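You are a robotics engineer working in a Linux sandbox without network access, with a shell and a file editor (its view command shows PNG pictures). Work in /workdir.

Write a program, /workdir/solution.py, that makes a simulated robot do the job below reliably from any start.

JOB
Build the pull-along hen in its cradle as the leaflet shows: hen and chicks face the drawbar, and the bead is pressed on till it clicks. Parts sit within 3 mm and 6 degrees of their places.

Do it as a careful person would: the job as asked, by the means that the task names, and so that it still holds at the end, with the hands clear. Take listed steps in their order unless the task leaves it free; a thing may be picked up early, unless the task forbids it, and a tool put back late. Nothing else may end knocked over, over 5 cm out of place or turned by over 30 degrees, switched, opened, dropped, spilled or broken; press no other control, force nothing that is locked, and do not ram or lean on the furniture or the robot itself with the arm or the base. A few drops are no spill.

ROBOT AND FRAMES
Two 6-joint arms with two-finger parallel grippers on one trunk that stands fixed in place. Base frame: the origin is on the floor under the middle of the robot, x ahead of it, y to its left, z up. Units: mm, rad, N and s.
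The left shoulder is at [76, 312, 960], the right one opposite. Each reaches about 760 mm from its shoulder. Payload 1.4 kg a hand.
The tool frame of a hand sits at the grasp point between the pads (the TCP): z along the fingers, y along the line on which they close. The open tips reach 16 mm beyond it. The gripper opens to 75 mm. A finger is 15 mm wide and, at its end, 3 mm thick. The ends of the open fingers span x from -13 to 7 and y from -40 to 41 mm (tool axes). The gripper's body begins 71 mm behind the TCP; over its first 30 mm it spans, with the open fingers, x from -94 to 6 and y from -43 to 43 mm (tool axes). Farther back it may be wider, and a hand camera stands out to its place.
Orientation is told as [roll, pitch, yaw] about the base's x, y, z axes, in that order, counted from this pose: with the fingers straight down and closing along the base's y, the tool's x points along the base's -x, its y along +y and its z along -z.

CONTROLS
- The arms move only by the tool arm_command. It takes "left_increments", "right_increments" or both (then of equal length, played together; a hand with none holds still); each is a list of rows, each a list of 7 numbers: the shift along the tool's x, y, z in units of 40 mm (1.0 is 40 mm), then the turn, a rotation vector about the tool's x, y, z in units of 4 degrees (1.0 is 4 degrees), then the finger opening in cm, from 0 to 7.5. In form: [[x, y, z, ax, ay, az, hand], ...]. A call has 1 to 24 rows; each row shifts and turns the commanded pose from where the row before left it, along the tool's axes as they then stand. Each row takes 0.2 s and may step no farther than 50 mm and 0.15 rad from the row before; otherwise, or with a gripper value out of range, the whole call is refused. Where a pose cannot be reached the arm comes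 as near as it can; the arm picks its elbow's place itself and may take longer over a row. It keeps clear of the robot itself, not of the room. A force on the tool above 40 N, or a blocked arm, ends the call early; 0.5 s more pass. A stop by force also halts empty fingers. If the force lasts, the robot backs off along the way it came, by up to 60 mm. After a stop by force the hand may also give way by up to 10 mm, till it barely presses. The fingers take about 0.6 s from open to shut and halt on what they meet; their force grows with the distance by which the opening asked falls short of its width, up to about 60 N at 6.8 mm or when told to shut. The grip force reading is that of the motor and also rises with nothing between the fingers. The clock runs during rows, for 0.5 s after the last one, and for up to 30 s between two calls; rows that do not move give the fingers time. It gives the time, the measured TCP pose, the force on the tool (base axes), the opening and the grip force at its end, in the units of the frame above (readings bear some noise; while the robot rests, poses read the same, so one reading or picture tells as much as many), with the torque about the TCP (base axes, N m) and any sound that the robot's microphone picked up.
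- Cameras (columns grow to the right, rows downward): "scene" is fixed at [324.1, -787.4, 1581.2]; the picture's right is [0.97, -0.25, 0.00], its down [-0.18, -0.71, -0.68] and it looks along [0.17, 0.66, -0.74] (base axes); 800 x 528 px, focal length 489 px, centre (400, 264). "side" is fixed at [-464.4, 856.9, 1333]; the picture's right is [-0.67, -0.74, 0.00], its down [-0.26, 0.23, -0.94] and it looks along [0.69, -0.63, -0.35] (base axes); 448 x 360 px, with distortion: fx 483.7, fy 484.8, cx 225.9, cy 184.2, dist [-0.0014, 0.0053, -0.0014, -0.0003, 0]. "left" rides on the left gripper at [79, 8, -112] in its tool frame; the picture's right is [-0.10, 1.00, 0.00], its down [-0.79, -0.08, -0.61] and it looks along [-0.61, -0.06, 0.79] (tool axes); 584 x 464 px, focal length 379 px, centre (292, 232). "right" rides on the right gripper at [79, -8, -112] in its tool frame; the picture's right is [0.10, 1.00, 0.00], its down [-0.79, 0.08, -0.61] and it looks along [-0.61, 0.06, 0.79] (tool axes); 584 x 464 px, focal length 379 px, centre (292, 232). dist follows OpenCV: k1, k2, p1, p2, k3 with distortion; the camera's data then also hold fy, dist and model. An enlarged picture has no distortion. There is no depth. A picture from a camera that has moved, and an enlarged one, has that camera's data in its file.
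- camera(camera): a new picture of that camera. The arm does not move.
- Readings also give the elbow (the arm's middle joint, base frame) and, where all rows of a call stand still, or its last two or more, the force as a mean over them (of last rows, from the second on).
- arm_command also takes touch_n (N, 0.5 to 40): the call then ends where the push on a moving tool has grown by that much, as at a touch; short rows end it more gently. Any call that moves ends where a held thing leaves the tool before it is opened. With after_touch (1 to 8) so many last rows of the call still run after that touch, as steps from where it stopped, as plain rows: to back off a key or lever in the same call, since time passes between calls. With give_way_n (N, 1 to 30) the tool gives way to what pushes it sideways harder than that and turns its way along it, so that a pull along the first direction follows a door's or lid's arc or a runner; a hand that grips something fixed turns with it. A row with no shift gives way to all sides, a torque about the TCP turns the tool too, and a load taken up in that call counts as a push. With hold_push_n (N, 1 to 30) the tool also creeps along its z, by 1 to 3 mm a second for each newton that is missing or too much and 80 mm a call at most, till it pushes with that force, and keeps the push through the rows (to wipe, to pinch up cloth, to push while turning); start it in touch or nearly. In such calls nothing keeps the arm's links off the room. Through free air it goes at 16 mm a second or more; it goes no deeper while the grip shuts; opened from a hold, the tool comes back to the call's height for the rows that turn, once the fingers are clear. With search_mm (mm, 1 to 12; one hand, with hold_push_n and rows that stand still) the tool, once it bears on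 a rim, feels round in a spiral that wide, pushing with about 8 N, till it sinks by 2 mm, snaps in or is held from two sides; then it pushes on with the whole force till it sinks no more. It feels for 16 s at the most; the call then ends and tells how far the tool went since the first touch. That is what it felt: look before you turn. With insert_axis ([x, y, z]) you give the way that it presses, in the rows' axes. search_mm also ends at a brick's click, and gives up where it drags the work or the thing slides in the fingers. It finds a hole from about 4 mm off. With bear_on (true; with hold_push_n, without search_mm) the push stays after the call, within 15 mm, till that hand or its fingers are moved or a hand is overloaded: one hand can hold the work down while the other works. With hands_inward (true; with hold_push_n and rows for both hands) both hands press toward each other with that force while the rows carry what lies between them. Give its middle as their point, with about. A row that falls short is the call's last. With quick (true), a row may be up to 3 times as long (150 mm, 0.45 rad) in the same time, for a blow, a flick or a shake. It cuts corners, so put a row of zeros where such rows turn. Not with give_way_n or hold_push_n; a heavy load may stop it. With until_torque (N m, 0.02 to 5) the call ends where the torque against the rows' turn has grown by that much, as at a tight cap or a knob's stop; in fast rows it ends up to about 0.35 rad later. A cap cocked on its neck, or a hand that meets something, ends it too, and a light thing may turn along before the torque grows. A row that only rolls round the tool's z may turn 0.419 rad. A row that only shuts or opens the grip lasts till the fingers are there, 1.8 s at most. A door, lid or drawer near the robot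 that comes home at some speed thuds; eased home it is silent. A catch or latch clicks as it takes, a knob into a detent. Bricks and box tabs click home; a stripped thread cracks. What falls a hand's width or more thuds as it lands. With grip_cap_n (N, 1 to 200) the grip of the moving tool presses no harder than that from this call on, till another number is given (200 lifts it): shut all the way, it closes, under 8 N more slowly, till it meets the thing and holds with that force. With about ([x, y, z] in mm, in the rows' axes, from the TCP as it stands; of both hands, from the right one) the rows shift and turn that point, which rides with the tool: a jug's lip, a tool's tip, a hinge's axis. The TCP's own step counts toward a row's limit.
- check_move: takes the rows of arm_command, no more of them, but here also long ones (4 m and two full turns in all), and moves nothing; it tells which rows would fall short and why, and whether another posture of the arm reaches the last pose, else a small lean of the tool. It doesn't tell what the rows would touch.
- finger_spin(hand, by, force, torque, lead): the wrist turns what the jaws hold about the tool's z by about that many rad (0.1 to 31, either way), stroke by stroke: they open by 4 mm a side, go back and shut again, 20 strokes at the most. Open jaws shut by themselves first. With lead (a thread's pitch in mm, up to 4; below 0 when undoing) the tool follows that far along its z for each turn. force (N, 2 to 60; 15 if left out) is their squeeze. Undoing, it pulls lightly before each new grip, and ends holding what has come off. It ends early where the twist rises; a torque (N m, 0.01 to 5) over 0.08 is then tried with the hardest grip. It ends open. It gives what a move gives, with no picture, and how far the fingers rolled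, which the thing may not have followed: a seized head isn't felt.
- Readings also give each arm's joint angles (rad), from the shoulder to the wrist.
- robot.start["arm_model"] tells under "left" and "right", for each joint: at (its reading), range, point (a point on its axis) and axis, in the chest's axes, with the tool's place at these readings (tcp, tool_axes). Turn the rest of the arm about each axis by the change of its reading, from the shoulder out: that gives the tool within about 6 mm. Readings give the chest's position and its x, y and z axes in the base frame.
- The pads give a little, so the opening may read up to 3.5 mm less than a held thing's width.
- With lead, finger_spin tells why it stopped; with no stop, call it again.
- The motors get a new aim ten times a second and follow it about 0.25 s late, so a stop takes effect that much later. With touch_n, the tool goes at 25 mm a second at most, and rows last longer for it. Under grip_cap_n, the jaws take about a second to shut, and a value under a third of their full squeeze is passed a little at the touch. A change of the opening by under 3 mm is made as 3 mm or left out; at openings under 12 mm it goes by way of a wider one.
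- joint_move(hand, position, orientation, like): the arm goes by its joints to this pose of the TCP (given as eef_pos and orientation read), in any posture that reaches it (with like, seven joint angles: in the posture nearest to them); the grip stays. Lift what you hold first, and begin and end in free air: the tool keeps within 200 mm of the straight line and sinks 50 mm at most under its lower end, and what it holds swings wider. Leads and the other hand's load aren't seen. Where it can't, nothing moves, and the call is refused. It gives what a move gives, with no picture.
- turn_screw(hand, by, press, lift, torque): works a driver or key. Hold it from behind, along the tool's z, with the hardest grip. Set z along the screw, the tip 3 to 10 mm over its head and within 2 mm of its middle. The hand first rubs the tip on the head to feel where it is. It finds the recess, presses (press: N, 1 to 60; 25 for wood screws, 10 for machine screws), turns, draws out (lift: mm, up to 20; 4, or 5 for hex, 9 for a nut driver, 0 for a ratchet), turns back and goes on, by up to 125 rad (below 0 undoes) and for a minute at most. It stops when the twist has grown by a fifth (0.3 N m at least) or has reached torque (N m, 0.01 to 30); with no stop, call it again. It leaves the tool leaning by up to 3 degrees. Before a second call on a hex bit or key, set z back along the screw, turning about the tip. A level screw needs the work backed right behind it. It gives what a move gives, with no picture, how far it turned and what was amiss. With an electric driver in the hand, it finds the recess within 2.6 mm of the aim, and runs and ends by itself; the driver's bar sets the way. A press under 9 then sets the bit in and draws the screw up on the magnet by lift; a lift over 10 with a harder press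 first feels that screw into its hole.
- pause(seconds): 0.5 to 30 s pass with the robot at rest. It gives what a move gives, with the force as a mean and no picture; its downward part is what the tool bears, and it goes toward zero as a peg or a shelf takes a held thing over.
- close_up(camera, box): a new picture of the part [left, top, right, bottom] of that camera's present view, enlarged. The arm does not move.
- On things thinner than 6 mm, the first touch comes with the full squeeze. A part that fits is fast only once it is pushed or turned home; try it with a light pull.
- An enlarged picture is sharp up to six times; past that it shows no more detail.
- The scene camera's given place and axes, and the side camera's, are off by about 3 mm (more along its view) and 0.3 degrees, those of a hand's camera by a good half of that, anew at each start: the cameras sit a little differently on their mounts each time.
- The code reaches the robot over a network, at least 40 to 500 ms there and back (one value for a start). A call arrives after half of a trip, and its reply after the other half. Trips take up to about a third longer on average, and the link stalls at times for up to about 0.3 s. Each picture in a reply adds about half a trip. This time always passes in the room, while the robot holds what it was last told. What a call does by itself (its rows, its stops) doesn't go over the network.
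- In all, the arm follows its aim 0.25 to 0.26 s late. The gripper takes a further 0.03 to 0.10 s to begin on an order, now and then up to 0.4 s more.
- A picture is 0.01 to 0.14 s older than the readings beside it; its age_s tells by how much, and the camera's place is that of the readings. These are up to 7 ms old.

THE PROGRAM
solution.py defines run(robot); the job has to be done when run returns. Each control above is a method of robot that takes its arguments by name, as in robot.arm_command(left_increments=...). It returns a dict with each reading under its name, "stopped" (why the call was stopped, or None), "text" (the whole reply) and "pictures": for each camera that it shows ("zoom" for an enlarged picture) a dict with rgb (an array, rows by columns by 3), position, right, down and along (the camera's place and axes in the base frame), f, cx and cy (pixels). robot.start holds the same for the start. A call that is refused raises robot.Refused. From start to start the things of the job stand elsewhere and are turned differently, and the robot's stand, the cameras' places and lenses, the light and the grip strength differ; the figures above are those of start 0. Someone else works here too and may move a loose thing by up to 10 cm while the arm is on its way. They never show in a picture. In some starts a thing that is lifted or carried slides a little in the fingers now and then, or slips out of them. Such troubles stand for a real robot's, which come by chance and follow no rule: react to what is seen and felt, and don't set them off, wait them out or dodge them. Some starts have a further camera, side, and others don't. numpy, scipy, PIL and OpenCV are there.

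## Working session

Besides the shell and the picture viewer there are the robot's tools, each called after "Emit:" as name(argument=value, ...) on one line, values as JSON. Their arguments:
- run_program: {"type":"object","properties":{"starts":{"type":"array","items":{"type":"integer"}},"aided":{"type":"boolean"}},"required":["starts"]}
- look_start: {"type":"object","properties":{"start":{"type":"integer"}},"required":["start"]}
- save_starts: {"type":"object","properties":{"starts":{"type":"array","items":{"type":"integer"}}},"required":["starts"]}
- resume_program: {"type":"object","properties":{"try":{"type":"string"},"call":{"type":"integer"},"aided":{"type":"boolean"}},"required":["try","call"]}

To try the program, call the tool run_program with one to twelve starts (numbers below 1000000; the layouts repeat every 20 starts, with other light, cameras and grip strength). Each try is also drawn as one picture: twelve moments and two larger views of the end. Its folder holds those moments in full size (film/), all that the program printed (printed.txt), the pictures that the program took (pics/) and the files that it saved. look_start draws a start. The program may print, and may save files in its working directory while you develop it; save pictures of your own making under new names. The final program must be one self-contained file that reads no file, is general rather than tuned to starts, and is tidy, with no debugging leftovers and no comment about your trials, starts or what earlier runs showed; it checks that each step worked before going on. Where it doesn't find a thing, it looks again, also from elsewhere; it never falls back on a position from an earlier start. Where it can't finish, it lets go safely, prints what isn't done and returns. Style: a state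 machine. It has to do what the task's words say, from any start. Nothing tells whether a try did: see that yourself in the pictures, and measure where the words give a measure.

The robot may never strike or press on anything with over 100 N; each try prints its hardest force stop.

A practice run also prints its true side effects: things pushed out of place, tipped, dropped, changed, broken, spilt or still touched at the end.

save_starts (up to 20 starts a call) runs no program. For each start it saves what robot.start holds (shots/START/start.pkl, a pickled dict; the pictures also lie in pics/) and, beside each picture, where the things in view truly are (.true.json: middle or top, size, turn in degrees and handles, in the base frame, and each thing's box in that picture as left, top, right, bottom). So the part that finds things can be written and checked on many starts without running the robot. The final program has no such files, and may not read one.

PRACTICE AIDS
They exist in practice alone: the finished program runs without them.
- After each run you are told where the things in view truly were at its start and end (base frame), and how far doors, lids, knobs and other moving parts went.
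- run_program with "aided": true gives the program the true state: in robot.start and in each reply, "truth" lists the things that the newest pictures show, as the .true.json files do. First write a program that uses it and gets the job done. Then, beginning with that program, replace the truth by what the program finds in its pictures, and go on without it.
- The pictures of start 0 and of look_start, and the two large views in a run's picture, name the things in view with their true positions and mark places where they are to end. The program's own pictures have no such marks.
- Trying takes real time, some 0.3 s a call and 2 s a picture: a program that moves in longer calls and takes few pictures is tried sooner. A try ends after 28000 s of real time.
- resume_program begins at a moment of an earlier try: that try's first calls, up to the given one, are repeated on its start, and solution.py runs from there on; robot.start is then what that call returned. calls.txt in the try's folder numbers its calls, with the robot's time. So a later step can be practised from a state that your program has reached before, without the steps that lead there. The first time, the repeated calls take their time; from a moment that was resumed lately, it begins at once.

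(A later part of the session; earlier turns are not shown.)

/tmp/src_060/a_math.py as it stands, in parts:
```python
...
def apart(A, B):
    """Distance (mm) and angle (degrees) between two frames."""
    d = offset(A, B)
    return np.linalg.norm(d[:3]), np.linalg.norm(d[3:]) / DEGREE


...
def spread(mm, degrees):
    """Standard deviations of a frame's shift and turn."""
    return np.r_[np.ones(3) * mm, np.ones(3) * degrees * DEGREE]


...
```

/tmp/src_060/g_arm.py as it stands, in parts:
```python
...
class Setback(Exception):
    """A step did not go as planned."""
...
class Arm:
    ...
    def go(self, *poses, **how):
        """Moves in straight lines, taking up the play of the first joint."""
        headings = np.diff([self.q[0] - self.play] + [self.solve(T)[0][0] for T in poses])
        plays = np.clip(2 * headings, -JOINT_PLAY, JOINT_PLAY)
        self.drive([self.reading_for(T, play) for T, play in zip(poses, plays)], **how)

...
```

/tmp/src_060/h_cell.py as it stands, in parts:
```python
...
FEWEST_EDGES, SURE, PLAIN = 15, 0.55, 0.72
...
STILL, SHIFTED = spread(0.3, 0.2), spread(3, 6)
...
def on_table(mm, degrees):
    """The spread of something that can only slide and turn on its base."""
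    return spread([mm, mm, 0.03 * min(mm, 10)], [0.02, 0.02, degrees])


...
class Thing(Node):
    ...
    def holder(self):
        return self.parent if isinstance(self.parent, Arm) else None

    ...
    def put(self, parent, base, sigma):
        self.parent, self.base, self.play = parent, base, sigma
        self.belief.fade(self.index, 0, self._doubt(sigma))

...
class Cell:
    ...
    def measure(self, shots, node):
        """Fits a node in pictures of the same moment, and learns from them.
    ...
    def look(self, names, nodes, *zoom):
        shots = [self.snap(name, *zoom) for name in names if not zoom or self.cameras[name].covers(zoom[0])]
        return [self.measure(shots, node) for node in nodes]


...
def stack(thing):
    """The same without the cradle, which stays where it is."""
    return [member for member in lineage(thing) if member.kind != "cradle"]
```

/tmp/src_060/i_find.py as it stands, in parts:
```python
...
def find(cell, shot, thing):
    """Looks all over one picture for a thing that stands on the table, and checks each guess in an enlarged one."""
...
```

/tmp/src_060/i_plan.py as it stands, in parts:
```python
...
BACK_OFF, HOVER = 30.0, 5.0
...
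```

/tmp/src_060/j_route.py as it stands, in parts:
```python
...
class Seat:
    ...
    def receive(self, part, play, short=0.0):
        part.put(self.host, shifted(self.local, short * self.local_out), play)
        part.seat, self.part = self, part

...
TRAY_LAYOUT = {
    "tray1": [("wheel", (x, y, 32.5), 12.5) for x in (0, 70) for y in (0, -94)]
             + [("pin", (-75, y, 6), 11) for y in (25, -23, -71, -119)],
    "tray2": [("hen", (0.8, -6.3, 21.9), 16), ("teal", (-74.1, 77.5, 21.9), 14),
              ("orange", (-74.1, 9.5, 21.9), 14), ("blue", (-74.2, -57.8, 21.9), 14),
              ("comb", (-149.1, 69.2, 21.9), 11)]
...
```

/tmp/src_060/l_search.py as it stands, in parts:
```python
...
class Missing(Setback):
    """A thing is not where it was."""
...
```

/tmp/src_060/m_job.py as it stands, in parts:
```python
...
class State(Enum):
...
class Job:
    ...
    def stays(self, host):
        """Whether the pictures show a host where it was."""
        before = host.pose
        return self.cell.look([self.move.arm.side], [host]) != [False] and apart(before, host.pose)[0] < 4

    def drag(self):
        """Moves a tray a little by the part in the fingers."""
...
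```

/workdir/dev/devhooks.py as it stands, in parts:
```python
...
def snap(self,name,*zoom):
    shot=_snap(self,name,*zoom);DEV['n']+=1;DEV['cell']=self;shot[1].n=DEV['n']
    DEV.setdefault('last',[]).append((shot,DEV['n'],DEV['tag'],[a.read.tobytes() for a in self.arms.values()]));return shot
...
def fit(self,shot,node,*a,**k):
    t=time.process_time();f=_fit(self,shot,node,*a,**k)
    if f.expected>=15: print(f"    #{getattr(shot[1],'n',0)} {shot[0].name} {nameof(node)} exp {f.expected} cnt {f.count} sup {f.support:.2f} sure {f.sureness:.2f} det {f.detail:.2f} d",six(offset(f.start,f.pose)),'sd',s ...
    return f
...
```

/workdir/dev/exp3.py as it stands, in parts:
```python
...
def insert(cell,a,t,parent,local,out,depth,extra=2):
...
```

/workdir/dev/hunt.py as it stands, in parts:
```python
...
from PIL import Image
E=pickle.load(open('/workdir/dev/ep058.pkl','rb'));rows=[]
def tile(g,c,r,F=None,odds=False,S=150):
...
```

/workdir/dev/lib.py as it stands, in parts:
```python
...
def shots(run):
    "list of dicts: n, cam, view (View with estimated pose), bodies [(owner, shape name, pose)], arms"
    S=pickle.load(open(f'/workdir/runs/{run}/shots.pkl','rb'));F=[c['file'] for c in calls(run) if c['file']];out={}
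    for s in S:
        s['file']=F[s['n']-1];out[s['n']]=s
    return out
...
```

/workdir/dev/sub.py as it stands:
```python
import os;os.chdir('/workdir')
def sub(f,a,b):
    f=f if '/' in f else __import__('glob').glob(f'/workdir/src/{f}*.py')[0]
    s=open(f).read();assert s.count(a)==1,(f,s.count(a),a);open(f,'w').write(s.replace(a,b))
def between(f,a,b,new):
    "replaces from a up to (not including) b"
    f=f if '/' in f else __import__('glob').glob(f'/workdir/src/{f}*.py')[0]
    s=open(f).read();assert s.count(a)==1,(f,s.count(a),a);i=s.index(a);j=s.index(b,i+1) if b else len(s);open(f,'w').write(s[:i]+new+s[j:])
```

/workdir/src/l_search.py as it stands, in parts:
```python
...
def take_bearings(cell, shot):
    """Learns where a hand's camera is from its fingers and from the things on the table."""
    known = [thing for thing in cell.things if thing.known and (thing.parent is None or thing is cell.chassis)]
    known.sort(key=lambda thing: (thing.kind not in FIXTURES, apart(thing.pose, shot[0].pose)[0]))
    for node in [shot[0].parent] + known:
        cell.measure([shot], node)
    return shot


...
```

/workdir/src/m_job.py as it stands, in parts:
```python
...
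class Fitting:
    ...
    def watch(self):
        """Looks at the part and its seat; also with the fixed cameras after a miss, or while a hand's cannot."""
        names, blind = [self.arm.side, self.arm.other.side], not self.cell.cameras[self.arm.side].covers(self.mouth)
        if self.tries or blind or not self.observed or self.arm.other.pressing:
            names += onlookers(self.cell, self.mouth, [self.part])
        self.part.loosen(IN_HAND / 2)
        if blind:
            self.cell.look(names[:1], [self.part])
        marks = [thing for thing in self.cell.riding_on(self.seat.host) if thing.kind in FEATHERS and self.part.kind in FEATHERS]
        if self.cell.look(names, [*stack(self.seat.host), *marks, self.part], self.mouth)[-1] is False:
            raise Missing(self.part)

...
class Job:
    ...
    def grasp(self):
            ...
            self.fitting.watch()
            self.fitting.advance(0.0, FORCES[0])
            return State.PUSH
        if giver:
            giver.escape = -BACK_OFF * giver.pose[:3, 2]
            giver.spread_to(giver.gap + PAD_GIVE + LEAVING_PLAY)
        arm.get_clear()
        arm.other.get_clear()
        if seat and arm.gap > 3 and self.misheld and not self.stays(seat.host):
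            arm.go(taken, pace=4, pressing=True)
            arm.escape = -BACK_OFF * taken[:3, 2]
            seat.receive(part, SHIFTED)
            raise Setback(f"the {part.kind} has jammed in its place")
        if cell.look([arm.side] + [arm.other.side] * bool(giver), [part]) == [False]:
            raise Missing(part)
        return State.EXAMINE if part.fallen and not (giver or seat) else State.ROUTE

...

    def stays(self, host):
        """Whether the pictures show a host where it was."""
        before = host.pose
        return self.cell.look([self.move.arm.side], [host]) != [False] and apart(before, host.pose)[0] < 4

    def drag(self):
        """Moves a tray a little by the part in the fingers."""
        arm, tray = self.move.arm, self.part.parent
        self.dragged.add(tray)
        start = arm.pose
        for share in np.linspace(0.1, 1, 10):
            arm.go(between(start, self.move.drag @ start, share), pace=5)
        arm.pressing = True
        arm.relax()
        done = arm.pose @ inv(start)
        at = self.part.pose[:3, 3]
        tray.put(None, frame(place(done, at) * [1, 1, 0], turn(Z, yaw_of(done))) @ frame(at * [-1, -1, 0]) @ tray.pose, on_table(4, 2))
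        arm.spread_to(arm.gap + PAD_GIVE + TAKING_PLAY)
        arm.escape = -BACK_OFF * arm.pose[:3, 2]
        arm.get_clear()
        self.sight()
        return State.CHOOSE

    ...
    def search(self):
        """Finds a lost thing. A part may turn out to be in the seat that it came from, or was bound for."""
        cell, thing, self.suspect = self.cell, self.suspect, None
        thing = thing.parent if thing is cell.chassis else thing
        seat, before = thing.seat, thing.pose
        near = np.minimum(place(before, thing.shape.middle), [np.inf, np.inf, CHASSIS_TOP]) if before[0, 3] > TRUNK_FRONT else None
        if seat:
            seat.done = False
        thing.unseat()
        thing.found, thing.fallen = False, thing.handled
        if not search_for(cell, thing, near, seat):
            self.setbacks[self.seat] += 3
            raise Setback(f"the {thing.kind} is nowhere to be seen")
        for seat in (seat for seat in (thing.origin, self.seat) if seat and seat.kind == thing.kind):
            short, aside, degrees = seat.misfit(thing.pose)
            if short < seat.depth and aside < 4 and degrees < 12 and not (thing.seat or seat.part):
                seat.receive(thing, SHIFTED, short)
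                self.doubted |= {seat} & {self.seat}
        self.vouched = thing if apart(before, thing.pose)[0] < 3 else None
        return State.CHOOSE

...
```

```bash
cd /workdir && cat > /tmp/e1.py <<'EOF'
import sys;sys.path.insert(0,'/workdir/dev')
from sub import *
between('m_','''        if seat and arm.gap > 3 and self.misheld and not self.stays(seat.host):''','''        return State.EXAMINE if part.fallen''',
'''        shots = [cell.snap(holder.side) for holder in (arm, giver) if holder]
        if seat and arm.gap > 3 and self.jammed(seat, shots[0]):
            arm.go(taken, pace=4, pressing=True)
            arm.escape = -BACK_OFF * taken[:3, 2]
            seat.receive(part, SHIFTED)
            raise Setback(f"the {part.kind} has jammed in its place")
        if cell.measure(shots, part) is False:
            raise Missing(part)
''')
between('m_','''    def stays(self, host):''','''    def drag(self):''',
'''    def jammed(self, seat, shot):
        """Whether a picture shows that a host has come along with the part that was drawn from it."""
        cell, host, before = self.cell, seat.host, seat.pose
        staying, loose = (cell.fit(shot, host, slack) for slack in (on_table(3, 1.5), spread([4, 4, 12], 4)))
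        if loose.support > max(PLAIN, staying.support + 0.12) and (loose.pose @ seat.local - before)[:3, 3] @ seat.out > 5:
            return True
        return self.misheld and (cell.measure([shot], host) is False or apart(before, seat.pose)[0] > 4)

''')
sub('m_','''self.part], self.mouth)[-1] is False:
            raise Missing(self.part)''','''self.part], self.mouth)[-1] is False and not self.arrived:
            raise Missing(self.part)''')
sub('m_','''        if self.cell.look(names, [*stack(self.seat.host), *marks, self.part], self.mouth)[-1] is False and not self.arrived:
''','''        seen = self.cell.look(names, [*stack(self.seat.host), *marks, self.part], self.mouth)[-1]
        if seen is False and not self.arrived:
''')
sub('l_','''    for node in [shot[0].parent] + known:
        cell.measure([shot], node)
    return shot
''','''    cell.measure([shot], shot[0].parent)
    for thing in known:
        if cell.measure([shot], thing) is False and thing.kind in TRAY_LAYOUT:
            before, thing.found = thing.pose, False
            if not find(cell, shot, thing):
                thing.found = True
                thing.put(None, before, on_table(3, 1))
    return shot
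''')
sub('l_','''    """Learns where a hand's camera is from its fingers and from the things on the table."""''','''    """Learns where a hand's camera is from its fingers and from the things on the table, and follows a moved tray."""''')
EOF
python3 /tmp/e1.py && dev/b full && grep -n "CHECKP" runs/060_start107/log.txt | tail -8; ls runs/060_start107; cat dev/devhooks.py | head -80
```

```text
713:CHECKPOINT 527 hen
781:CHECKPOINT 576 right wing
940:CHECKPOINT 719 left wing
1021:CHECKPOINT 786 blue feather
1082:CHECKPOINT 820 orange feather
1223:CHECKPOINT 920 orange feather
1298:CHECKPOINT 971 orange feather
1391:CHECKPOINT 1044 orange feather
calls.pkl
calls.txt
ck
film
film.png
log.txt
pics
printed.txt
shots.pkl
solution.py
study_0269.png
study_0273.png
study_0279.png
study_0284.png
study_0291.png
study_0295.png
study_0303.png
study_0308.png
study_0319.png
study_0323.png
study_0329.png
study_0334.png
study_0341.png
study_0350.png
study_0354.png
study_0362.png
study_0366.png
study_0373.png
study_0377.png
study_0384.png

import sys,pickle,time,os
np.set_printoptions(precision=2,suppress=True,linewidth=220)
def overlay(view,bodies,s=1,which=None,gamma=.75):
    D=Drawing(view,bodies);im=cv2.resize((255*(np.clip(view.rgb,0,255)/255)**gamma).astype(np.uint8),None,fx=s,fy=s,interpolation=cv2.INTER_CUBIC)
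    for i in(which if which is not None else range(len(bodies))):
        e=D.edges(i,4,3000)
        for p,o in zip(e['pixel'],e['outline']): cv2.circle(im,tuple(np.round(((p+.5)*s-.5)*16).astype(int)),9,(255,0,255) if o else (0,255,255),-1,cv2.LINE_AA,4)
    return im
def six(v): return np.r_[v[:3],np.degrees(v[3:])]
DEV=dict(n=0,shots=[],save=True,tag='')
def nameof(n): return getattr(n,'kind',None) or getattr(n,'side',None) or getattr(n,'name','?')
_snap=Cell.snap
def _flush(cell):
    for (cam,view),n,tag,st in DEV.pop('last',[]):
        view.pose=cam.pose if st==[a.read.tobytes() for a in cell.arms.values()] else view.pose
        owners,bodies=cell.bodies(cam)
        DEV['shots'].append(dict(n=n,cam=cam.name,pose=view.pose,balance=cam.balance,tag=tag,bodies=[(nameof(o),next((k for k,v in SHAPES.items() if v is s),None),T) for o,(s,T) in zip(owners,bodies)],
            arms={h:dict(pose=a.pose,read=a.read,gap=a.gap) for h,a in cell.arms.items()}))
def snap(self,name,*zoom):
    shot=_snap(self,name,*zoom);DEV['n']+=1;DEV['cell']=self;shot[1].n=DEV['n']
    DEV.setdefault('last',[]).append((shot,DEV['n'],DEV['tag'],[a.read.tobytes() for a in self.arms.values()]));return shot
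Cell.snap=snap
_send=Arm._send
def send(self,rows,**kw):
    if 'cell' in DEV: _flush(DEV['cell'])
    _send(self,rows,**kw)
    tx=self.robot.log[-1][2]['text']
    for l in tx.split('\n'):
        if any(w in l.lower() for w in('sound','click','thud','heard','short','reach')): print('    SAID',l[:200])
Arm._send=send
_fit=Cell.fit
def fit(self,shot,node,*a,**k):
    t=time.process_time();f=_fit(self,shot,node,*a,**k)
    if f.expected>=15: print(f"    #{getattr(shot[1],'n',0)} {shot[0].name} {nameof(node)} exp {f.expected} cnt {f.count} sup {f.support:.2f} sure {f.sureness:.2f} det {f.detail:.2f} d",six(offset(f.start,f.pose)),'sd',six(np.sqrt(np.diag(np.linalg.inv(f.information+f.prior))))[:3],'wide' if a else '')
    return f
Cell.fit=fit
def devrun(body):
    def run(robot):
        out=sys.stdout;sys.stdout=open('log.txt','w',buffering=1);robot=Recorder(robot)
        try: body(robot)
        except BaseException:
            import traceback;traceback.print_exc(file=sys.stdout);print(traceback.format_exc()[-600:],file=out)
        finally:
            if 'cell' in DEV: _flush(DEV['cell'])
            robot.save();pickle.dump(DEV['shots'],open('shots.pkl','wb'));sys.stdout=out
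    return run
def truth_frames(robot):
    d={}
    tr=robot.start['truth'];tr=tr['things'] if isinstance(tr,dict) else tr
    for x in tr: d.setdefault(x['name'],[]).append(x)
    return d
def populate(cell,G):
    flat=on_table
    cell.chassis=cell.add('chassis',cell.add('cradle',None,frame([550.2,-100.1,796.7]),flat(.5,.2)),np.eye(4),spread([.7,.7,.05],[.02,.02,.15]))
    cell.trays={n:cell.add(n,None,np.array(g),flat(.7,.4)) for n,g in zip(TRAY_LAYOUT,G)};cell.parts={}
    for n,tray in cell.trays.items():
        for kind,at,depth in TRAY_LAYOUT[n]:
            s=Seat('tray',kind,tray,at,Z,depth);s.part=cell.add(kind,tray,s.local,spread(.5,1.5));s.part.seat=s;cell.parts.setdefault(kind,[]).append(s.part)
    cell.parts['bar']=[cell.add('bar',None,np.array(G[2]),flat(1,1))]
    cell.parts['bead']=[cell.add('bead',None,frame([*G[3],740]),flat(6,.01))]
def ori(pitch=0,yaw=0,lean=0):
    return turn(Z,yaw)@turn(Y,-pitch)@turn(X,lean)@HAND_DOWN
def jgo(a,goal,**kw):
    q1,room=a.solve(goal)
    if room<0: print('   OUT OF REACH',room)
    n=int(np.ceil(max(np.abs(q1-a.q).max()/.1,1)))
    a.drive([a.chain.tool(a.q+(q1-a.q)*k/n) for k in range(1,n+1)],pace=40)
class _CP(pickle.Pickler):
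    def persistent_id(self,o):
        if isinstance(o,Recorder): return 'robot'
        if isinstance(o,Shape): return 'shape:'+next(k for k,v in SHAPES.items() if v is o)
        if isinstance(o,type) and globals().get(o.__name__) is o: return 'class:'+o.__name__
        if isinstance(o,View): return 'view:'+repr((o.f,o.centre.tolist(),o.width,o.height))
def checkpoint(job,name):
    robot=job.cell.robot;n=DEV.get('base',0)+len(robot.log)-1
    os.makedirs('ck',exist_ok=True);_CP(open(f'ck/{n}.pkl','wb')).dump(job);print('CHECKPOINT',n,name)
def restore(robot,run,n):
    class U(pickle.Unpickler):
        def persistent_load(self,p):
```

```bash
cd /workdir && dev/res 060_start107 820 "DEV['stop']=9;DEV['until']='comb'" && tail -8 solution.py | cut -c1-200
```

```text
DEV['stop']=1
def body(robot):
    job=restore(robot,'060_start107',820);job.setbacks.clear()
    DEV['stop']=9;DEV['until']='comb'
    job.run(State.CHOOSE)
run=devrun(body)

TRAYS={(389.0, 251.0): [[[0.94801, -0.31824, 0.0, 575.87815], [0.31824, 0.94801, 0.0, 336.92126], [0.0, 0.0, 1.0, 740.0], [0.0, 0.0, 0.0, 1.0]], [[0.98782, 0.15563, 0.0, 636.1583], [-0.15563, 0.98782,
```

Emit:
resume_program(try="060_start107", call=820)

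```text
start 107: the program ran to its end; ended at 1560 s after 111 calls; force stops 1, the hardest at 45 N; side effects: none; picture: runs/061_start107/film.png
truly, at the start (base frame, mm): red wheel middle [545.0, 254.0, 773.0], turned -86.0 degrees; walnut linchpin middle [469.0, 274.0, 763.0], turned -86.0 degrees; red wheel middle [551.0, 160.0, 773.0], turned -86.0 degrees; walnut linchpin middle [472.0, 226.0, 763.0], turned -86.0 degrees; red wheel middle [615.0, 259.0, 773.0], turned -86.0 degrees; walnut linchpin middle [475.0, 178.0, 763.0], turned -86.0 degrees; red wheel middle [621.0, 165.0, 773.0], turned -86.0 degrees; walnut linchpin middle [478.0, 130.0, 763.0], turned -86.0 degrees; walnut drawbar middle [386.0, 309.0, 745.0], turned -70.0 degrees; wooden hen middle [626.0, -484.0, 816.0], turned -89.0 degrees; walnut wing middle [476.0, -482.0, 764.0], turned -89.0 degrees; walnut wing middle [477.0, -558.0, 764.0], turned -89.0 degrees; red comb middle [476.0, -416.0, 768.0], turned -89.0 degrees; teal tail feather middle [551.0, -409.0, 786.0], turned -89.0 degrees; orange tail feather middle [551.0, -483.0, 784.0], turned -89.0 degrees; blue tail feather middle [552.0, -556.0, 776.0], turned -89.0 degrees
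truly, at the end (base frame, mm): red wheel middle [508.0, -208.0, 785.0], turned -90.0 degrees; walnut linchpin middle [489.0, 8.0, 791.0], turned -78.0 degrees; red wheel middle [591.0, -208.0, 785.0], turned -90.0 degrees; walnut linchpin middle [612.0, 8.0, 790.0], turned -78.0 degrees; red wheel middle [591.0, 8.0, 785.0], turned -90.0 degrees; walnut linchpin middle [488.0, -208.0, 791.0], turned -138.0 degrees; red wheel middle [509.0, 8.0, 785.0], turned -90.0 degrees; walnut linchpin middle [612.0, -208.0, 792.0], turned -136.0 degrees; walnut drawbar middle [550.0, 73.0, 802.0], turned -90.0 degrees; wooden hen middle [550.0, -28.0, 850.0], turned -90.0 degrees; walnut wing middle [566.0, -31.0, 843.0], turned -90.0 degrees; walnut wing middle [535.0, -32.0, 843.0], turned -90.0 degrees; red comb middle [470.0, -417.0, 768.0], turned -89.0 degrees; teal tail feather middle [550.0, -46.0, 898.0], turned -90.0 degrees; orange tail feather middle [550.0, -69.0, 896.0], turned -89.0 degrees; blue tail feather middle [550.0, -93.0, 888.0], turned -90.0 degrees
```

```bash
cd /workdir; grep -v "^    #" runs/061_start107/log.txt | cut -c1-200 | head -60; grep "wide" runs/061_start107/log.txt | cut -c1-200
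```

```text
CHECKPOINT 820 orange feather
== choose [blue feather] call 820 pic 0 cpu 1
   -> orange feather right cost 9.1 grip w 21.9 dir [ 0.41  0.16 -0.9 ]
== reach [orange feather] call 820 pic 0 cpu 2
== grasp [orange feather] call 824 pic 1 cpu 3
   in hand [ 1.43 -1.13  0.95 -5.34  0.9   3.26] gap 19.9 width 21.9
== route [orange feather] call 834 pic 3 cpu 4
   -> orange feather right cost 6.5 put orange feather [ 0.   0.   0.  -2.5 -0.   0. ]
== approach [orange feather] call 834 pic 3 cpu 4
   watch [-10.64  -4.92  47.14  -3.11  -0.18   0.81] hold [-0.34 -0.21 -0.08 -0.42  0.49  0.25] ch [ 0.41 -0.07 -0.01]
== line_up [orange feather] call 840 pic 5 cpu 6
   watch [ 0.82 -1.86 21.59 -2.68 -0.12 -0.19] hold [-0.36 -0.23 -0.08 -0.46  0.48  0.24] ch [ 0.32  0.05 -0.02]
== enter [orange feather] call 843 pic 7 cpu 7
   advance F 0.0 -> [-0.12  0.59 10.56 -2.38 -0.16  0.2 ] read [ 4.9  3.  -0.1]
   watch [ 0.2   0.1  10.37 -2.42 -0.17 -0.25] hold [-0.33 -0.31  0.12 -0.45  0.32  0.02] ch [ 0.22  0.03 -0.01]
== push [orange feather] call 847 pic 9 cpu 7
   advance F 1.5 -> [-1.17 -0.51  4.16 -2.64  0.19 -0.06] read [-0.7 -0.3  0.3]
   advance F 1.5 -> [-0.   -0.    0.24 -2.5  -0.14  0.  ] read [6.2 2.6 4.7]
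   watch [-0.32  0.15 -0.01 -2.37 -0.34 -0.02] hold [-0.31 -0.28  0.18 -0.4   0.35 -0.06] ch [ 0.35 -0.02 -0.  ]
== release [orange feather] call 851 pic 11 cpu 8
== check [orange feather] call 853 pic 11 cpu 8
   judge orange feather left right GOOD [-0.11 -0.08 -0.32  0.18  0.31 -0.17]
CHECKPOINT 855 teal feather
== choose [orange feather] call 855 pic 13 cpu 9
   -> teal feather right cost 19.8 grip w 9.9 dir [ 0.   -0.16 -0.99]
== reach [teal feather] call 855 pic 13 cpu 12
== grasp [teal feather] call 859 pic 14 cpu 13
   in hand [-0.3  -0.09 -0.15  0.43  0.22  0.09] gap 9.4 width 9.9
== route [teal feather] call 868 pic 16 cpu 13
   -> teal feather left cost 19.3 grip w 16.0 dir [0.93 0.01 0.36] MEET
== reach [teal feather] call 868 pic 16 cpu 15
== grasp [teal feather] call 874 pic 18 cpu 17
   in hand [-0.32  0.23  0.35  0.78  0.22  1.41] gap 14.8 width 16.0
== route [teal feather] call 887 pic 22 cpu 17
   -> teal feather right cost 11.1 grip w 9.9 dir [0.89 0.45 0.06] MEET
== reach [teal feather] call 887 pic 22 cpu 18
== grasp [teal feather] call 894 pic 24 cpu 18
   in hand [ 0.9  -0.02  0.7   0.11 -0.34  0.33] gap 9.4 width 9.9
== route [teal feather] call 906 pic 28 cpu 19
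   -> teal feather right cost 4.0 put teal feather [0. 0. 0. 0. 0. 0.]
== approach [teal feather] call 906 pic 28 cpu 19
   watch [ 1.98  1.13 40.41  0.58 -1.85 -0.27] hold [-0.2   0.46 -0.13 -0.02  0.29 -0.2 ] ch [-0.01 -0.38 -0.01]
== line_up [teal feather] call 914 pic 31 cpu 21
   watch [-0.06 -0.17 18.48 -0.4  -0.17  0.09] hold [-0.11  0.54 -0.04 -0.36  0.14 -0.24] ch [ 0.01 -0.4  -0.01]
== enter [teal feather] call 916 pic 33 cpu 22
   advance F 0.0 -> [ 0.37  0.14 10.84  0.08 -0.29  0.03] read [ 2.3 -0.5  0.8]
   watch [ 0.36  0.06 10.98  0.1  -0.3  -0.05] hold [-0.11  0.78  0.19 -0.36  0.15 -0.22] ch [ 0.38 -0.17  0.01]
== push [teal feather] call 923 pic 35 cpu 23
   advance F 1.5 -> [ 0.2  -1.74  2.93 -0.6   0.02 -0.15] read [9.5 1.1 0.4]
   advance F 1.5 -> [-0.14 -0.74 -0.22 -0.2  -0.1  -0.15] read [ 6.5 -0.3  5.2]
   watch [-0.15 -0.6   0.11  0.38 -0.09 -0.43] hold [-0.02  0.84  0.45  0.04  0.07 -0.47] ch [ 0.24 -0.17  0.01]
== release [teal feather] call 927 pic 37 cpu 24
== check [teal feather] call 929 pic 37 cpu 24
   judge teal feather left right GOOD [-0.   -0.46 -0.2  -0.13 -1.02 -2.44]
CHECKPOINT 931 comb
== choose [teal feather] call 931 pic 39 cpu 24
   -> comb right cost 6.1 grip w 37.8 dir [ 0.74  0.01 -0.67]
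Not done: comb, first chick, second chick, third chick
    #3 right tray2 exp 401 cnt 343 sup 1.00 sure 1.00 det 1.00 d [-5.19 -0.   -0.26  0.04 -0.06  0.69] sd [0.28 0.09 0.26] wide
    #3 right tray2 exp 401 cnt 343 sup 1.00 sure 1.00 det 1.00 d [-5.45 -0.   -0.11  0.06 -0.25  0.68] sd [0.32 0.12 0.33] wide
    #16 right tray2 exp 190 cnt 138 sup 1.00 sure 1.00 det 1.00 d [-0.57 -0.58 -0.01 -0.03  0.02 -0.12] sd [0.34 0.34 0.63] wide
    #16 right tray2 exp 190 cnt 139 sup 1.00 sure 1.00 det 1.00 d [-0.04 -0.19 -0.84 -0.3   0.24 -0.05] sd [2.63 2.5  5.75] wide
```

```bash
cd /workdir && cat > /tmp/e2.py <<'EOF'
import sys;sys.path.insert(0,'/workdir/dev')
from sub import *
between('m_','''    def jammed(self, seat, shot):''','''    def drag(self):''',
'''    def jammed(self, seat, shot):
        """Whether a picture shows that a host has come along with the part that was drawn from it."""
        along = np.abs(seat.local_out)
        staying, coming = (self.cell.fit(shot, seat.host, slack + STILL)
                           for slack in (spread(3 - 3 * along, 1.5 * along), spread(4 + 8 * along, 4)))
        come = (coming.pose @ seat.local - seat.pose)[:3, 3] @ seat.out
        return come > 5 and coming.support > max(PLAIN, staying.support + 0.12)

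''')
sub('m_','''        if cell.measure(shots, part) is False:
''','''        if seat:
            cell.measure(shots, seat.host)
        if cell.measure(shots, part) is False:
''')
EOF
python3 /tmp/e2.py && dev/b full && cp -r src /tmp/src_062 && sed -n 1,200p src/e_vision.py
```

```text
# ---------------------------------------------------------------- seeing

NEAR = 12.0
OPPONENT = np.array([[0.45, 0.65, 0.35], [1.0, -1.0, 0.0], [0.4, 0.4, -0.8]], np.float32)


def hues(rgb):
    """Two numbers for a colour's kind and strength, and its brightness. Bright paint looks paler."""
    r, g, b = np.moveaxis(np.asarray(rgb, np.float32), -1, 0)
    light = (r + g + b) / 3
    scale = (1 + light / 110) / (3 * light + 24)
    return np.stack([(r - g) * scale, (r + g - 2 * b) * 0.58 * scale, light], -1)


PAINT_HUES = hues(list(PAINTS.values()))


def likeness(colour, paint):
    """How well hues match paints, 0 to 1. Glare weakens a colour, and shade says little of it."""
    u, v, light = np.moveaxis(colour, -1, 0)
    aim_u, aim_v, aim_light = np.moveaxis(PAINT_HUES[paint], -1, 0)
    strength, noise = np.hypot(aim_u, aim_v), 0.025 + 2.4 / (light + 5)
    along = (u * aim_u + v * aim_v) / strength - strength
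    across = (u * aim_v - v * aim_u) / strength
    misfit = ((along / (noise + np.where(along < 0, 0.25, 0.35) * strength)) ** 2
              + (across / (0.8 * noise + 0.09 * strength)) ** 2
              + (np.maximum(light - aim_light - 55, 0) / 22) ** 2)
    return (1 + misfit / 6) ** -4


class View:
    """A picture, with the camera's place in whatever frame the things are given in."""

    def __init__(self, picture, pose=None, balance=(1, 1, 1)):
        self.rgb = picture["rgb"].astype(np.float32) * np.asarray(balance, np.float32)
        self.height, self.width = self.rgb.shape[:2]
        self.f = picture["f"]
        self.centre = np.array([picture["cx"], picture["cy"]]) - 0.5
        self.pose = camera_pose(picture) if pose is None else pose

    def pixels(self, points):
        """Pixels of points in the camera's frame."""
        return self.centre + self.f * points[..., :2] / np.maximum(points[..., 2:], 1e-3)

    def project(self, points):
        return self.pixels(place(inv(self.pose), points))

    def on_level(self, pixels, height):
        rays = np.c_[(pixels - self.centre) / self.f, np.ones(len(pixels))] @ self.pose[:3, :3].T
        eye = self.pose[:3, 3]
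        return eye + rays * ((height - eye[2]) / np.minimum(rays[:, 2], -1e-6))[:, None]

    def inside(self, pixels, margin=3):
        return np.all((pixels >= margin) & (pixels < [self.width - margin, self.height - margin]), -1)

    def sample(self, pixels):
        flat = pixels.reshape(len(pixels), -1, 2).astype(np.float32)
        got = cv2.remap(self.rgb, flat, None, cv2.INTER_LINEAR, borderMode=cv2.BORDER_REPLICATE)
        return got.reshape(pixels.shape[:-1] + (3,))


def camera_pose(picture):
    u, _, vt = np.linalg.svd(np.column_stack([picture[k] for k in ("right", "down", "along")]))
    return frame(picture["position"], u @ vt)


def in_front(loop):
    """The part of a polygon that lies before the camera."""
    kept = []
    for a, b in zip(loop, np.roll(loop, -1, 0)):
        if a[2] >= NEAR:
            kept.append(a)
        if (a[2] >= NEAR) != (b[2] >= NEAR):
            kept.append(a + (b - a) * (NEAR - a[2]) / (b[2] - a[2]))
    return np.array(kept).reshape(-1, 3)


class Drawing:
    """What a view should show of some bodies, each a (shape, pose) pair."""

    def __init__(self, view, bodies, chosen=None, backdrop=None):
        self.view, self.bodies = view, bodies
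        if backdrop is None:
            self.nearness = np.zeros((view.height, view.width), np.float32)
            self.face = np.zeros((view.height, view.width), np.int32)
            self.planes, self.owners, self.paints = [np.array([[0, 0, -1, -1e9]])], [[-1]], [[-1]]
        else:
            self.nearness, self.face = backdrop.nearness.copy(), backdrop.face.copy()
            self.planes, self.owners, self.paints = [backdrop.planes], [backdrop.owners], [backdrop.paints]
        self.across = ((np.arange(view.width) - view.centre[0]) / view.f).astype(np.float32)
        self.down = ((np.arange(view.height) - view.centre[1]) / view.f).astype(np.float32)
        for number in range(len(bodies)) if chosen is None else chosen:
            self._draw(number, bodies[number][0], inv(view.pose) @ bodies[number][1])
        self.planes, self.owners, self.paints = map(np.concatenate, (self.planes, self.owners, self.paints))

    def _draw(self, number, shape, T):
        view = self.view
        points = place(T, shape.points)
        pixels = view.pixels(points)
        whole = points[:, 2].min() >= NEAR
        if points[:, 2].max() < NEAR or (whole and (
                np.any(pixels.max(0) < 0) or np.any(pixels.min(0) > [view.width, view.height]))):
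            return
        normals = shape.normals @ T[:3, :3].T
        reach = (normals * place(T, shape.anchors)).sum(1)
        first = sum(len(planes) for planes in self.planes)
        self.planes.append(np.c_[normals, reach])
        self.owners.append(np.full(len(reach), number))
        self.paints.append(shape.paints)
        fixed = np.round(np.clip(pixels, -1e6, 1e6) * 16).astype(np.int32)
        for face in np.nonzero(reach < -1e-6)[0]:
            loops = shape.loops[face]
            if whole or points[loops[0], 2].min() >= NEAR:
                polygons = [fixed[loop] for loop in loops]
            else:
                polygons = [np.round(view.pixels(in_front(points[loop])) * 16).astype(np.int32)
                            for loop in loops]
                polygons = [p for p in polygons if len(p)]
                if not polygons:
                    continue
            u, v, w, h = cv2.boundingRect(polygons[0])
            u0, v0 = max(u >> 4, 0), max(v >> 4, 0)
            u1, v1 = min(((u + w) >> 4) + 2, view.width), min(((v + h) >> 4) + 2, view.height)
            if u0 >= u1 or v0 >= v1:
                continue
            mask = np.zeros((v1 - v0, u1 - u0), np.uint8)
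            corner = np.array([u0 << 4, v0 << 4], np.int32)
            cv2.fillPoly(mask, [p - corner for p in polygons], 1, shift=4)
            a, b, c = (normals[face] / reach[face]).tolist()
            near = a * self.across[u0:u1] + (b * self.down[v0:v1, None] + c)
            np.minimum(near, 1 / max(points[loops[0], 2].min(), NEAR), out=near)
            box = np.s_[v0:v1, u0:u1]
            wins = (near > self.nearness[box]) & mask.view(bool)
            self.nearness[box][wins] = near[wins]
            self.face[box][wins] = first + face

    def at(self, pixels):
        """The face that lies in front at each pixel."""
        u, v = np.moveaxis(np.round(np.clip(pixels, -1, 1e5)).astype(int), -1, 0)
        return self.face[np.clip(v, 0, self.view.height - 1), np.clip(u, 0, self.view.width - 1)]

    def cover(self, numbers, most=500):
        """The share of some bodies' visible surface that has their colour in the picture."""
        v, u = np.nonzero(np.isin(self.owners, numbers)[self.face[::2, ::2]])
        if not len(v):
            return 0.0
        v, u = (2 * index[np.linspace(0, len(index) - 1, most).astype(int)] for index in (v, u))
        return np.mean(likeness(hues(self.view.rgb[v, u]), self.paints[self.face[v, u]]) > 0.15)

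    def edges(self, number, spacing=5.0, most=700):
        """Points along the edges of one body that should be seen, as a dict of arrays."""
        view = self.view
        shape, pose = self.bodies[number]
        T = inv(view.pose) @ pose
        points = place(T, shape.points)
        facing = ((shape.normals @ T[:3, :3].T) * place(T, shape.anchors)).sum(1) < 0
        first, second = facing[shape.edge_faces].T
        chosen = np.nonzero(((first != second) | (first & second & shape.sharp))
                            & ~shape.plain[shape.edge_faces[:, 0]])[0]
        ends = points[shape.edges[chosen]]
        length = np.linalg.norm(ends[:, 1] - ends[:, 0], axis=1)
        seen = np.linalg.norm(np.diff(view.pixels(ends), axis=1)[:, 0], axis=1)
        seen = np.minimum(seen, length * view.f / 40)
        count = np.where(seen < 2.0, 0, np.maximum(1, np.round(seen / spacing))).astype(int)
        edge = np.repeat(chosen, count)
        share = np.concatenate([(np.arange(n) + 0.5) / n for n in count if n] + [np.zeros(0)])
        a, b = points[shape.edges[edge, 0]], points[shape.edges[edge, 1]]
        p = a + (b - a) * share[:, None]
        pixel = view.pixels(p)
        tangent = unit(view.pixels(p + 1e-3 * (b - a)) - pixel + 1e-12)
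        flipped = ~first[edge]
        normal = np.c_[-tangent[:, 1], tangent[:, 0]] * np.where(flipped, -1, 1)[:, None]
        paint = shape.paints[shape.edge_faces[edge, flipped.astype(int)]]
        outline = first[edge] != second[edge]
        inner, outer = pixel - 2.0 * normal, pixel + 2.0 * normal
        beyond = self.paints[self.at(outer)]
        good = (p[:, 2] > 2 * NEAR) & view.inside(pixel) & (self.owners[self.at(inner)] == number)
        for side in (-4.5, -1.5, 1.5, 4.5):
            probe = pixel + side * normal
            plane = self.planes[self.at(probe)]
            clear = (plane[:, :3] * p).sum(1) - plane[:, 3] > -0.15 - (abs(side) + 1) * p[:, 2] / view.f
            good &= clear | ((abs(side) > 2) & (self.owners[self.at(probe)] == number))
        # Faces seen at a grazing angle mirror their surroundings, so they need not show their paint.
        slant = [np.abs((self.planes[self.at(pixel + side * normal), :3] * unit(p)).sum(1)) for side in (-2.5, 2.5)]
        sheen = np.clip(3 * (0.5 - np.stack(slant, 1)), 0, 0.6) * np.c_[np.ones(len(p)), ~outline]
        kept = np.nonzero(good)[0]
        kept = kept[np.linspace(0, len(kept) - 1, min(most, len(kept))).astype(int)]
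        return picked(dict(point=place(inv(T), p), pixel=pixel, normal=normal, paint=paint, depth=p[:, 2],
                           outline=outline & (beyond != paint), sheen=sheen, edge=edge, share=share), kept)


def picked(edges, which):
    return {key: value[which] for key, value in edges.items()}


def edge_scores(view, edges, reach, blur=1.0):
    """For each edge point, how much like that edge the picture is at steps across it."""
    step = 0.5 * blur
```

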